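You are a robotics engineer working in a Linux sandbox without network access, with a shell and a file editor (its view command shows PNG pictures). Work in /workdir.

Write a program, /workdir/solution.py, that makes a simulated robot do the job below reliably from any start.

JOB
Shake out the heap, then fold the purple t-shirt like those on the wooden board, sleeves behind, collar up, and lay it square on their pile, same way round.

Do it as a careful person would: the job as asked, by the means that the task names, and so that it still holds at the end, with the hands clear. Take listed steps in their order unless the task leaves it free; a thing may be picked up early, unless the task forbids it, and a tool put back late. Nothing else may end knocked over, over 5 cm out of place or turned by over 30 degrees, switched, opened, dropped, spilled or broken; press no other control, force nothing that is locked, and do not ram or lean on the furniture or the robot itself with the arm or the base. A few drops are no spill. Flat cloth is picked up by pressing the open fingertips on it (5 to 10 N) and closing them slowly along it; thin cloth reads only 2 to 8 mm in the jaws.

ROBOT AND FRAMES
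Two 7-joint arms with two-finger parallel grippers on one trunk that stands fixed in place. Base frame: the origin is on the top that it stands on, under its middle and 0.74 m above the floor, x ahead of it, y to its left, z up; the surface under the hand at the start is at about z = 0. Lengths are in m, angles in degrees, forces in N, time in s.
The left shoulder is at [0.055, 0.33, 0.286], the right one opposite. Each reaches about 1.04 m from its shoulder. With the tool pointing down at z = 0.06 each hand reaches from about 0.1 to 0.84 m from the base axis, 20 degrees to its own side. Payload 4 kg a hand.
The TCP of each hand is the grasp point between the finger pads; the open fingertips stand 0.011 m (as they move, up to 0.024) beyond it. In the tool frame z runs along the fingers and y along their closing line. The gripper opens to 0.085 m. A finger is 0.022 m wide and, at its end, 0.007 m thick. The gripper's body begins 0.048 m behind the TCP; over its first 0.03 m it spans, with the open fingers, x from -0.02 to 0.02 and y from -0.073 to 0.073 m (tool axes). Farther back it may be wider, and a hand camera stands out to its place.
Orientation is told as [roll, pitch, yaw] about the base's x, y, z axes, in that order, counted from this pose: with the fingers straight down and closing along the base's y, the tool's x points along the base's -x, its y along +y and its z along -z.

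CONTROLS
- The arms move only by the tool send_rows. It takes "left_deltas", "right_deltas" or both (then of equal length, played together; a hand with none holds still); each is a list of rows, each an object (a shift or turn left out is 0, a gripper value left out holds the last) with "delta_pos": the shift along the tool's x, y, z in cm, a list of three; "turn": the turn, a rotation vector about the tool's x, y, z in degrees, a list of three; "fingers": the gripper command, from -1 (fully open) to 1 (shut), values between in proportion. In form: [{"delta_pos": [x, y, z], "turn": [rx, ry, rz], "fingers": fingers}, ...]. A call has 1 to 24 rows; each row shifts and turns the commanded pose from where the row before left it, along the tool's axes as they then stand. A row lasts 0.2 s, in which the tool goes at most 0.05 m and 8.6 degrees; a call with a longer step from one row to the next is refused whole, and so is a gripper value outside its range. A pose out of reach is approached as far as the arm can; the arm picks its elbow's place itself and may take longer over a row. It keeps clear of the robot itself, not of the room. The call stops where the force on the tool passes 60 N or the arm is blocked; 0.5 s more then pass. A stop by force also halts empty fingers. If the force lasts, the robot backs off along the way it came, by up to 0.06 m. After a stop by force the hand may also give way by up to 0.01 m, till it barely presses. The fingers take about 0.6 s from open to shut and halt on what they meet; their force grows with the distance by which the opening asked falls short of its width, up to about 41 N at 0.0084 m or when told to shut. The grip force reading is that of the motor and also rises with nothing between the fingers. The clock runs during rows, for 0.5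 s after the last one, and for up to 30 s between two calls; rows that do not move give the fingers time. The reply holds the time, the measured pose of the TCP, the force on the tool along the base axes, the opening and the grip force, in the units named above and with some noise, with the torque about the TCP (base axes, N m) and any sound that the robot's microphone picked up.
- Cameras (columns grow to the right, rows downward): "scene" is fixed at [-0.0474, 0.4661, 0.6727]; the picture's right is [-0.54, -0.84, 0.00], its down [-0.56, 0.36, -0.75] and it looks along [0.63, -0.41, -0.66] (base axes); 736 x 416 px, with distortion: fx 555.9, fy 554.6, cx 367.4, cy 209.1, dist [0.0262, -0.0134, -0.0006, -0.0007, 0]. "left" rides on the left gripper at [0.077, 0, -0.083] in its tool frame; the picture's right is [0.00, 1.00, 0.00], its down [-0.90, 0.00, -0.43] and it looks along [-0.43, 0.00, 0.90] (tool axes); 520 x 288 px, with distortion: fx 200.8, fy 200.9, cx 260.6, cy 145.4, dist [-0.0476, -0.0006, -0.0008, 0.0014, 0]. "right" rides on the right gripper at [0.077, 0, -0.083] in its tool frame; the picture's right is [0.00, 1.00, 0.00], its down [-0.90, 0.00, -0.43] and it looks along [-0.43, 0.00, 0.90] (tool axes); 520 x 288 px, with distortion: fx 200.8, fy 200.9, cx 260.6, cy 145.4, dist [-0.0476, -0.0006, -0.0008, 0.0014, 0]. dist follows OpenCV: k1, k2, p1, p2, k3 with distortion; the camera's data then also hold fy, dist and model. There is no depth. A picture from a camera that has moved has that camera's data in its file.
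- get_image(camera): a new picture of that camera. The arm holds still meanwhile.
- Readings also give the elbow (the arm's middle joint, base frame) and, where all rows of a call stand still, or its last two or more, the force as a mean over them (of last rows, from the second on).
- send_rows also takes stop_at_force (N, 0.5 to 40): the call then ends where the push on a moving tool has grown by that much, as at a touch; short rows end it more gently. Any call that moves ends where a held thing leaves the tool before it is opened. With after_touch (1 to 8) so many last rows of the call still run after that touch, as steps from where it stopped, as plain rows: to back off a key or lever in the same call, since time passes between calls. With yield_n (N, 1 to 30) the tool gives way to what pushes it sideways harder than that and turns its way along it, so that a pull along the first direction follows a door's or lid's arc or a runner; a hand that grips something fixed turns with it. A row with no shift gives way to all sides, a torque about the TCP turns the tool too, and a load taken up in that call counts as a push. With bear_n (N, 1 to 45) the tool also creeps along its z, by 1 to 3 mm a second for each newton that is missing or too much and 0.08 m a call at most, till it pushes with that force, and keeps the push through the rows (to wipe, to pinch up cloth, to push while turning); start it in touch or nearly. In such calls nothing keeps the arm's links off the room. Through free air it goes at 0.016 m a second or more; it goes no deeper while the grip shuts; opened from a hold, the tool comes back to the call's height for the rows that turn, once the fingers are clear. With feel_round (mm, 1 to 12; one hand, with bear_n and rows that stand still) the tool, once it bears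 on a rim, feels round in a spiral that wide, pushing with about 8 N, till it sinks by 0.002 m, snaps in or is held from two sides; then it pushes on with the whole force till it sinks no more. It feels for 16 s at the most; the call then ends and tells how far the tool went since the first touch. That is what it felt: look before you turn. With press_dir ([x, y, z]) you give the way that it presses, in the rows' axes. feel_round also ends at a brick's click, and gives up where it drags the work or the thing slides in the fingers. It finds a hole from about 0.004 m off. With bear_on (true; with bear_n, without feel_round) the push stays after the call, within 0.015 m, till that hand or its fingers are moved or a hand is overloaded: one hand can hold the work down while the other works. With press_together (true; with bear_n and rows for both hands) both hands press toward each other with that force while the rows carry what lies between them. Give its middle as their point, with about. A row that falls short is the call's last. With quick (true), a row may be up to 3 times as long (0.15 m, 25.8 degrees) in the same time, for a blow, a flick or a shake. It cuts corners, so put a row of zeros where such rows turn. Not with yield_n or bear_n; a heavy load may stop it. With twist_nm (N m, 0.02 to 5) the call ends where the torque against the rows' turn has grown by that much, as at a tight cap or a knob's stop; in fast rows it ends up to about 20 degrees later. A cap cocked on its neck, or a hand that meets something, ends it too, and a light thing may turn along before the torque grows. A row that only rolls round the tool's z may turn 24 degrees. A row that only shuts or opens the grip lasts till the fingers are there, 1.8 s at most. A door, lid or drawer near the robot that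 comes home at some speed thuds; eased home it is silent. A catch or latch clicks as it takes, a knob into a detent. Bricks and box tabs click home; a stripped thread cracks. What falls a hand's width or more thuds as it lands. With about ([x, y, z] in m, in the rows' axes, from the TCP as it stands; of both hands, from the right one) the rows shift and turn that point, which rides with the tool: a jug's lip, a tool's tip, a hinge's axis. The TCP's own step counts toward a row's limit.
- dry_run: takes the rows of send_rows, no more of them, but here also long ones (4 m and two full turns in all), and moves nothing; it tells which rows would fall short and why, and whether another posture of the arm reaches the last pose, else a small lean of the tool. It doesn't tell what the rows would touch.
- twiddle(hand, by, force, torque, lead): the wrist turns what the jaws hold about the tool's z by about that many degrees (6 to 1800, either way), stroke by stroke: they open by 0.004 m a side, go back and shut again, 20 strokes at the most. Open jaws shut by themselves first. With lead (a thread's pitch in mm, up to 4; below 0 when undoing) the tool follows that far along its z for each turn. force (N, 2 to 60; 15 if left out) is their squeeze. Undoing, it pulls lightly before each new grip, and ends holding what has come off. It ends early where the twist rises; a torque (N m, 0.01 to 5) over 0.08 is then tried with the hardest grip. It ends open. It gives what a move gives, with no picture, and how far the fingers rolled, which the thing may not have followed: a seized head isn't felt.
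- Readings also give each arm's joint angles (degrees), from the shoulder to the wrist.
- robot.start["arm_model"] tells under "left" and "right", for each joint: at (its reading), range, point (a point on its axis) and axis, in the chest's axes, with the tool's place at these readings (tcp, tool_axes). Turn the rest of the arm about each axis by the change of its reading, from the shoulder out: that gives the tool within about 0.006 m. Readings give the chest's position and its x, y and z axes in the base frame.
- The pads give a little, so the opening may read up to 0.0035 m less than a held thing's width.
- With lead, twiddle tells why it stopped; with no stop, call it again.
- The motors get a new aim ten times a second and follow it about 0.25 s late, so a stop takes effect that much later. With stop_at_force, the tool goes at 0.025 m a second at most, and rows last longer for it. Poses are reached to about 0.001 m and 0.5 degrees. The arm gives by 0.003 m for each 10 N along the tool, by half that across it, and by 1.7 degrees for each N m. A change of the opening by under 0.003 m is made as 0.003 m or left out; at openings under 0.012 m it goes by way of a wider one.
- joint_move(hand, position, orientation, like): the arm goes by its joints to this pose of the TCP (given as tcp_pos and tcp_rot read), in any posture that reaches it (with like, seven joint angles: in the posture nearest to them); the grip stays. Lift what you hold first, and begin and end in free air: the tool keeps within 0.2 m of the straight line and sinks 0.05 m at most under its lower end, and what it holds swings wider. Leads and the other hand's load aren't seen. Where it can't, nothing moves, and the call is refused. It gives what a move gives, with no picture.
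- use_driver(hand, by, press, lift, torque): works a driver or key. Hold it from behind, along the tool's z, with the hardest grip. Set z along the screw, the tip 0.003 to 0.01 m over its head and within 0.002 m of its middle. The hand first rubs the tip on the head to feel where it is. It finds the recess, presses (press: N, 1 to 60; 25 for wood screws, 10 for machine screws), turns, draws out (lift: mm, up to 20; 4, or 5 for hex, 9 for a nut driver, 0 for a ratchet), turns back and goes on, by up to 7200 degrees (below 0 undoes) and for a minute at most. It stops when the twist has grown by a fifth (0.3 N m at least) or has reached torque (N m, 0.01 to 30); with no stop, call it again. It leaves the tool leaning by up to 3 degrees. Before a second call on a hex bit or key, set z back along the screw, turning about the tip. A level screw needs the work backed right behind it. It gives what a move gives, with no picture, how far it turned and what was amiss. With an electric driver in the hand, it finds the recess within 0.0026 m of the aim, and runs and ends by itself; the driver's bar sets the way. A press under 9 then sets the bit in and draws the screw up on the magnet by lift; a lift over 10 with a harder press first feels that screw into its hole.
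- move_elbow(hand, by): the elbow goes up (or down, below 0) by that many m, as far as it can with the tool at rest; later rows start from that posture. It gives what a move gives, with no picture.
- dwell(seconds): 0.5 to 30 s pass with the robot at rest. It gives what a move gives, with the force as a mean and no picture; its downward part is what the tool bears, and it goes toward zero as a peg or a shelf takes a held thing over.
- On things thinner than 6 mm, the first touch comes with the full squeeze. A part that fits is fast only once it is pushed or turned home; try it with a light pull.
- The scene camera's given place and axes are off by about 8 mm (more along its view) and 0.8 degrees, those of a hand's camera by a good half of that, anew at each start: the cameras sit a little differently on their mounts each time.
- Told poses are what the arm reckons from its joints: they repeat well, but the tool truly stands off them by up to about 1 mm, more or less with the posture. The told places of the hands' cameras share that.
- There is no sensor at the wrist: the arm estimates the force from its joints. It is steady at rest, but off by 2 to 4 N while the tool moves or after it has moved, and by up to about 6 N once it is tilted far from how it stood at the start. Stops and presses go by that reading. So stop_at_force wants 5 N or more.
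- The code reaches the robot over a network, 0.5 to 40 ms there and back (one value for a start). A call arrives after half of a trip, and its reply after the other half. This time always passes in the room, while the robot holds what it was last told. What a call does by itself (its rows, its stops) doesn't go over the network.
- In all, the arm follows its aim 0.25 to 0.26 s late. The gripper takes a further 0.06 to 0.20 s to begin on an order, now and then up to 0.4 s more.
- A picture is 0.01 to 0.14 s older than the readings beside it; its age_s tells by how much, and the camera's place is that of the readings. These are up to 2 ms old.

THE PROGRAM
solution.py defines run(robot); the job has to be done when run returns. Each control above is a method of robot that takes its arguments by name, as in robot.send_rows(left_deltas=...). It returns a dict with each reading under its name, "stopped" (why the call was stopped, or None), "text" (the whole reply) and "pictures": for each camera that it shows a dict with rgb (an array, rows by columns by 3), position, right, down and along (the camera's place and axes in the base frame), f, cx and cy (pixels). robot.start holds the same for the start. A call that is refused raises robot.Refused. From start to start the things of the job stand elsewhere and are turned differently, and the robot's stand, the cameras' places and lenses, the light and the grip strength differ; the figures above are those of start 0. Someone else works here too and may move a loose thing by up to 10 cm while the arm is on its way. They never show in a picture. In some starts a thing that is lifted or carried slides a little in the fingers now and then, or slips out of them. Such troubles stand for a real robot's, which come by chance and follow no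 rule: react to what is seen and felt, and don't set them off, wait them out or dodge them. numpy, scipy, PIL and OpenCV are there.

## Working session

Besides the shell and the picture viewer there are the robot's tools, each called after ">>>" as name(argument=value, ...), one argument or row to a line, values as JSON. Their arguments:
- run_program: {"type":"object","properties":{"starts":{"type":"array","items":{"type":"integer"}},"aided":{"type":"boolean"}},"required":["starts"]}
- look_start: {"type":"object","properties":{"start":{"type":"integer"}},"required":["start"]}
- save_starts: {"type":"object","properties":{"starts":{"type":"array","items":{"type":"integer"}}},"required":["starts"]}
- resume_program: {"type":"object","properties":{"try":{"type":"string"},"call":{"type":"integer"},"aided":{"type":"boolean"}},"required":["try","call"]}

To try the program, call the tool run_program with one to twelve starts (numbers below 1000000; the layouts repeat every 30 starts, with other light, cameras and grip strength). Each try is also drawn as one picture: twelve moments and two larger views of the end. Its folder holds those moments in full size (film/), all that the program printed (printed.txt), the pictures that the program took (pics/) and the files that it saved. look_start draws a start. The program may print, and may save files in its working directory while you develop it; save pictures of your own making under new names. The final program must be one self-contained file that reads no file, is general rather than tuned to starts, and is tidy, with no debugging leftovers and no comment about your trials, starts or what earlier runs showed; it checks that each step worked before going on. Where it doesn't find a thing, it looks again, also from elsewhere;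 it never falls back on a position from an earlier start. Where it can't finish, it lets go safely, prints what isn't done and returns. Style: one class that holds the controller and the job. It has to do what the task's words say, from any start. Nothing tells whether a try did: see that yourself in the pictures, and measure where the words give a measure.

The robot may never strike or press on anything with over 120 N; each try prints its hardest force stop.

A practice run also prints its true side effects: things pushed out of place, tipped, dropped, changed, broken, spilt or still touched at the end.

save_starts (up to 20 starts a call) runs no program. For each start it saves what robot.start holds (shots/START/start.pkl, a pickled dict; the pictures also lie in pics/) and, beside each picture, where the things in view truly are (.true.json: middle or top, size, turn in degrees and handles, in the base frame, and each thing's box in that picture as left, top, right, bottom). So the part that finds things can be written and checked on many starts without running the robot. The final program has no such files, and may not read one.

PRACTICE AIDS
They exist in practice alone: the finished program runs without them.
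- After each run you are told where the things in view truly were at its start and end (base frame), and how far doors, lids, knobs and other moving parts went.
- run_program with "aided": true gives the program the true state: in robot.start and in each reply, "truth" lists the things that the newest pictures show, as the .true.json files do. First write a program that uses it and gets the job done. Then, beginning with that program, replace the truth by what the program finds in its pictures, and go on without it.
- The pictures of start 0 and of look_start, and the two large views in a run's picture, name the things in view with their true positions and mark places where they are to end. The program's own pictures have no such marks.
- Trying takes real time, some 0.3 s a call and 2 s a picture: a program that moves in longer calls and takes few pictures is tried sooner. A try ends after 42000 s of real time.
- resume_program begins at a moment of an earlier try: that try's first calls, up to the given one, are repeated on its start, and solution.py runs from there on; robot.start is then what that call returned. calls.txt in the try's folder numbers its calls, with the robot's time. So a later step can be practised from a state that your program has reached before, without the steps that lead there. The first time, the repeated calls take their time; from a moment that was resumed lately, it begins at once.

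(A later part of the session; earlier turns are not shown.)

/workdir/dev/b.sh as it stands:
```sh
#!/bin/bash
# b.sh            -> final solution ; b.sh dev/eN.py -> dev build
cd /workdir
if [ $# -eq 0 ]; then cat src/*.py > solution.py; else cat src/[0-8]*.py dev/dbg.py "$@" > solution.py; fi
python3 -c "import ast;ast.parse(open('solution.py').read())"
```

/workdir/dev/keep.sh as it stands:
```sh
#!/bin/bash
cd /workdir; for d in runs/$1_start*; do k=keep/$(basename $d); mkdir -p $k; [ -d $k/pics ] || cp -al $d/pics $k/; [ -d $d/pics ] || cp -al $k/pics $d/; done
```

>>> run_program(
  starts=[172,173,174,175,176,177,178],
)

```text
start 172: the program ran to its end; ended at 241 s after 91 calls; force stops 0; side effects: none; picture: runs/038_start172/film.png
truly, at the start (base frame, m): daisy t-shirt middle [0.287, 0.204, 0.044], its own corners (two of the hem, then the upper outer ends) [[0.238, 0.123, 0.004], [0.278, 0.224, 0.002], [0.343, 0.063, 0.012], [0.198, 0.184, 0.001]], the middle of its top edge [0.379, 0.274, 0.004], 12% lying open
truly, at the end (base frame, m): daisy t-shirt middle [-0.369, -0.327, 0.059], its own corners (two of the hem, then the upper outer ends) [[-0.257, -0.41, 0.049], [-0.334, -0.446, 0.049], [-0.333, -0.32, 0.048], [-0.358, -0.404, 0.062]], the middle of its top edge [-0.274, -0.484, 0.049], 29% lying open; folded pink top middle [-0.361, -0.336, 0.037], turned -149.0 degrees; folded cream top middle [-0.353, -0.338, 0.018], turned -151.0 degrees
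The shirt lies folded on the pile.

start 173: the program ran to its end; ended at 234 s after 88 calls; force stops 0; side effects: none; picture: runs/038_start173/film.png
truly, at the start (base frame, m): daisy t-shirt middle [0.263, 0.078, 0.044], its own corners (two of the hem, then the upper outer ends) [[0.211, 0.0, 0.004], [0.255, 0.099, 0.002], [0.313, -0.065, 0.012], [0.173, 0.062, 0.001]], the middle of its top edge [0.357, 0.145, 0.004], 12% lying open
truly, at the end (base frame, m): daisy t-shirt middle [-0.443, -0.335, 0.059], its own corners (two of the hem, then the upper outer ends) [[-0.329, -0.344, 0.052], [-0.361, -0.417, 0.048], [-0.396, -0.329, 0.048], [-0.421, -0.406, 0.059]], the middle of its top edge [-0.278, -0.421, 0.049], 29% lying open; folded pink top middle [-0.434, -0.341, 0.037], turned -120.0 degrees; folded cream top middle [-0.426, -0.338, 0.018], turned -122.0 degrees
The shirt lies folded on the pile.

start 174: the program ran to its end; ended at 232 s after 89 calls; force stops 0; side effects: none; picture: runs/038_start174/film.png
truly, at the start (base frame, m): daisy t-shirt middle [0.305, 0.214, 0.044], its own corners (two of the hem, then the upper outer ends) [[0.234, 0.153, 0.004], [0.303, 0.236, 0.002], [0.316, 0.063, 0.012], [0.215, 0.223, 0.001]], the middle of its top edge [0.413, 0.253, 0.004], 12% lying open
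truly, at the end (base frame, m): daisy t-shirt middle [-0.352, -0.307, 0.059], its own corners (two of the hem, then the upper outer ends) [[-0.233, -0.37, 0.049], [-0.27, -0.417, 0.049], [-0.317, -0.287, 0.048], [-0.308, -0.358, 0.06]], the middle of its top edge [-0.216, -0.435, 0.049], 29% lying open; folded pink top middle [-0.34, -0.318, 0.037], turned -129.0 degrees; folded cream top middle [-0.332, -0.317, 0.018], turned -132.0 degrees
The shirt lies folded on the pile.

start 175: the program ran to its end; ended at 225 s after 88 calls; force stops 0; side effects: none; picture: runs/038_start175/film.png
truly, at the start (base frame, m): daisy t-shirt middle [0.448, 0.289, 0.044], its own corners (two of the hem, then the upper outer ends) [[0.377, 0.228, 0.004], [0.446, 0.311, 0.002], [0.458, 0.138, 0.012], [0.358, 0.298, 0.001]], the middle of its top edge [0.557, 0.328, 0.004], 12% lying open
truly, at the end (base frame, m): daisy t-shirt middle [-0.235, -0.123, 0.06], its own corners (two of the hem, then the upper outer ends) [[-0.114, -0.205, 0.049], [-0.165, -0.231, 0.049], [-0.21, -0.103, 0.048], [-0.222, -0.208, 0.057]], the middle of its top edge [-0.118, -0.273, 0.049], 28% lying open; folded pink top middle [-0.234, -0.133, 0.037], turned -139.0 degrees; folded cream top middle [-0.225, -0.133, 0.018], turned -142.0 degrees
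The shirt lies folded on the pile.

start 176: the program ran to its end; ended at 235 s after 88 calls; force stops 0; side effects: none; picture: runs/038_start176/film.png
truly, at the start (base frame, m): daisy t-shirt middle [0.266, 0.19, 0.044], its own corners (two of the hem, then the upper outer ends) [[0.181, 0.149, 0.004], [0.27, 0.212, 0.002], [0.237, 0.041, 0.012], [0.181, 0.222, 0.001]], the middle of its top edge [0.381, 0.199, 0.004], 12% lying open
truly, at the end (base frame, m): daisy t-shirt middle [-0.383, -0.276, 0.059], its own corners (two of the hem, then the upper outer ends) [[-0.264, -0.329, 0.05], [-0.307, -0.363, 0.048], [-0.325, -0.282, 0.048], [-0.368, -0.351, 0.056]], the middle of its top edge [-0.241, -0.397, 0.049], 29% lying open; folded pink top middle [-0.364, -0.288, 0.037], turned -132.0 degrees; folded cream top middle [-0.356, -0.287, 0.018], turned -135.0 degrees
The shirt lies folded on the pile.

start 177: the program ran to its end; ended at 306 s after 95 calls; force stops 0; side effects: none; picture: runs/038_start177/film.png
truly, at the start (base frame, m): daisy t-shirt middle [0.422, 0.202, 0.044], its own corners (two of the hem, then the upper outer ends) [[0.362, 0.13, 0.004], [0.416, 0.223, 0.002], [0.457, 0.055, 0.012], [0.331, 0.196, 0.001]], the middle of its top edge [0.523, 0.258, 0.004], 12% lying open
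truly, at the end (base frame, m): daisy t-shirt middle [-0.311, -0.216, 0.06], its own corners (two of the hem, then the upper outer ends) [[-0.174, -0.299, 0.049], [-0.242, -0.272, 0.049], [-0.281, -0.203, 0.048], [-0.314, -0.303, 0.064]], the middle of its top edge [-0.204, -0.372, 0.049], 28% lying open; folded pink top middle [-0.296, -0.228, 0.037], turned -143.0 degrees; folded cream top middle [-0.288, -0.229, 0.018], turned -146.0 degrees
Trying again: there is no room for a move
Starting over: the shirt does not lie neatly on the pile
Not done: the shirt does not lie neatly folded on the pile.

start 178: the program ran to its end; ended at 231 s after 88 calls; force stops 0; side effects: none; picture: runs/038_start178/film.png
truly, at the start (base frame, m): daisy t-shirt middle [0.273, 0.047, 0.044], its own corners (two of the hem, then the upper outer ends) [[0.229, -0.036, 0.004], [0.263, 0.066, 0.002], [0.337, -0.09, 0.012], [0.185, 0.022, 0.001]], the middle of its top edge [0.359, 0.123, 0.004], 12% lying open
truly, at the end (base frame, m): daisy t-shirt middle [-0.362, -0.341, 0.06], its own corners (two of the hem, then the upper outer ends) [[-0.251, -0.425, 0.049], [-0.293, -0.442, 0.049], [-0.317, -0.328, 0.048], [-0.339, -0.416, 0.058]], the middle of its top edge [-0.238, -0.48, 0.049], 30% lying open; folded pink top middle [-0.353, -0.349, 0.037], turned -138.0 degrees; folded cream top middle [-0.345, -0.349, 0.018], turned -140.0 degrees
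The shirt lies folded on the pile.
```

```bash
cd /workdir && dev/b.sh && cmp solution.py old/final_038.py && diff solution.py runs/038_start172/solution.py; dev/keep.sh 038; C=4 RES=.0012 python3 dev/fin.py 038 172 173 174 175 176 177 178; sed -n '58,95p' runs/038_start177/calls.txt | tr '\n' ';'
```

```text
48c48
< ROUNDS, PATIENCE = 20, 1200
---
> ROUNDS, PATIENCE = 1, 1200
s172 360x285 max TBLR   8  -8   9   7 | med   4  -9   2   7 | size   0  16 | uneven   8   8   7   8 | mid,crease,ang [ 0.1  0.2 -0.1] worst 0.75@5
s173 359x286 max TBLR  14 -11   9   2 | med  11 -13   5   3 | size   3  12 | uneven   7   5   5   3 | mid,crease,ang [-0.   0.   0.3] worst 0.66@0
s174 360x287 max TBLR   0  -1   4   0 | med   0  -9   4   0 | size   0   3 | uneven   7  10   8   6 | mid,crease,ang [-0.2  0.7 -0.1] worst 0.72@15
s175 359x285 max TBLR  16  -8  11  -9 | med  13 -12   3 -10 | size   8   1 | uneven   6   8   8   7 | mid,crease,ang [-0.5  0.  -0. ] worst 0.73@0
s176 361x286 max TBLR   1   7  -1   4 | med  -2   2  -2   5 | size   8   2 | uneven  12   8   4   9 | mid,crease,ang [-0.1  0.   0.2] worst 0.53@6
s177 360x285 max TBLR   4   9  -5  -5 | med   5  -7  -5  -5 | size  14 -10 | uneven   9  19   5   7 | mid,crease,ang [-0.1  0.  -0. ] worst 1.07@11
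s178 357x286 max TBLR  10  -7   4   5 | med   8  -9   3   7 | size   3   9 | uneven   6   6   4   6 | mid,crease,ang [-0.1  0.   0. ] worst 0.45@0
58 166.8 s send_rows;59 168.2 s send_rows;60 169.4 s send_rows;61 173.7 s send_rows;62 173.7 s get_image;63 177.3 s send_rows;64 177.3 s get_image;65 180.5 s send_rows;66 213.2 s send_rows;67 213.2 s get_image;68 215.2 s send_rows;69 215.2 s get_image;70 218.4 s send_rows;71 244.2 s send_rows;72 247.3 s send_rows;73 251.4 s send_rows;74 256.3 s send_rows;75 261.0 s send_rows;76 265.4 s send_rows;77 267.0 s send_rows;78 268.5 s dwell;79 271.8 s send_rows;80 275.5 s send_rows;81 277.0 s send_rows;82 278.5 s send_rows;83 282.9 s send_rows;84 288.7 s send_rows;85 290.3 s send_rows;86 291.4 s send_rows;87 293.4 s send_rows;88 295.0 s send_rows;89 296.1 s send_rows;90 297.7 s send_rows;91 299.2 s send_rows;92 300.4 s send_rows;93 304.0 s send_rows;94 304.0 s get_image;95 305.6 s send_rows;
```

View /workdir/pics/t.png

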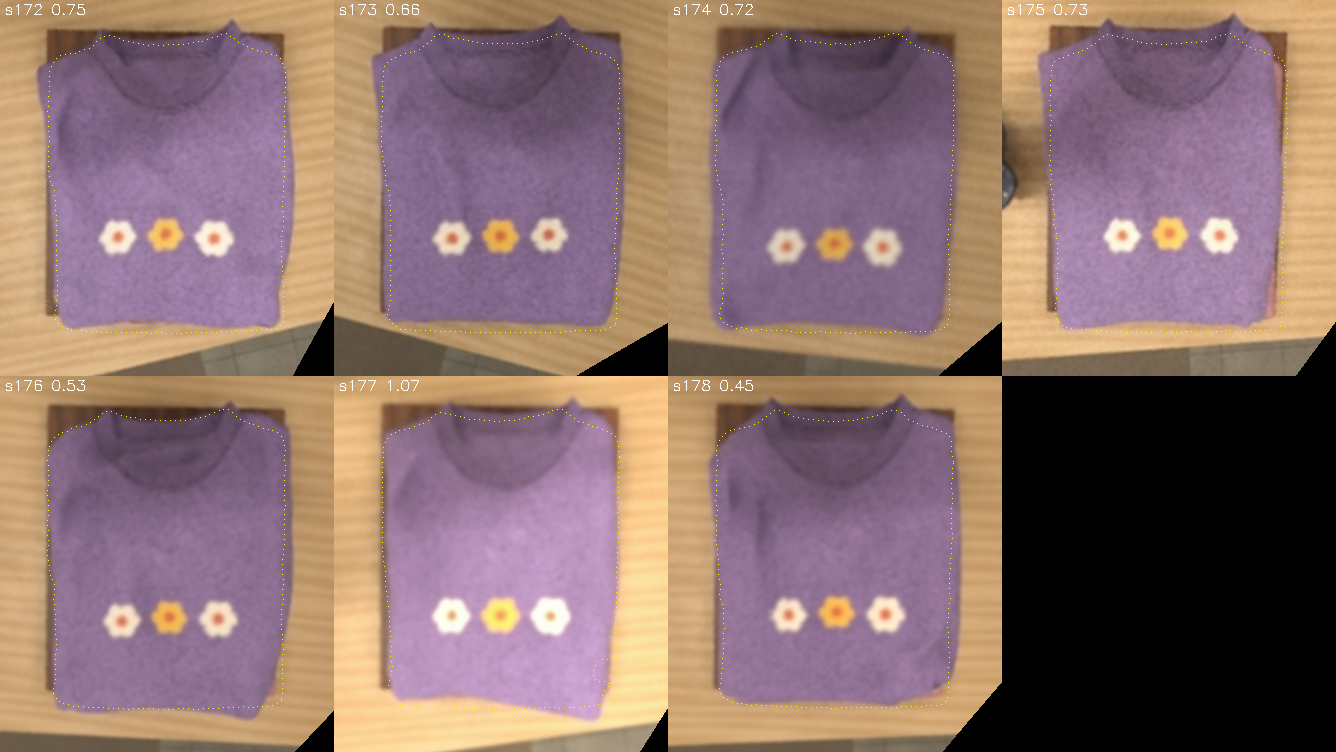

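```bash
cd /workdir && cmp solution.py old/final_038.py && python3 -c "import solution; print(solution.ROUNDS, solution.run)"; awk 'length>110' solution.py; grep -nE "open\(|pickle|truth|import (os|sys)|\.save|imwrite" solution.py; grep -n "print(" solution.py | grep -v find_print
```

```text
20 <function run at 0x7f1445ad4ea0>
962:                print("Trying again:", miss)
1058:            print("Drawing the shirt lower:", miss)
1267:                return print("The shirt lies folded on the pile.")
1269:                print("Starting over:", setback)
1273:        print("Not done: the shirt does not lie neatly folded on the pile.")
```

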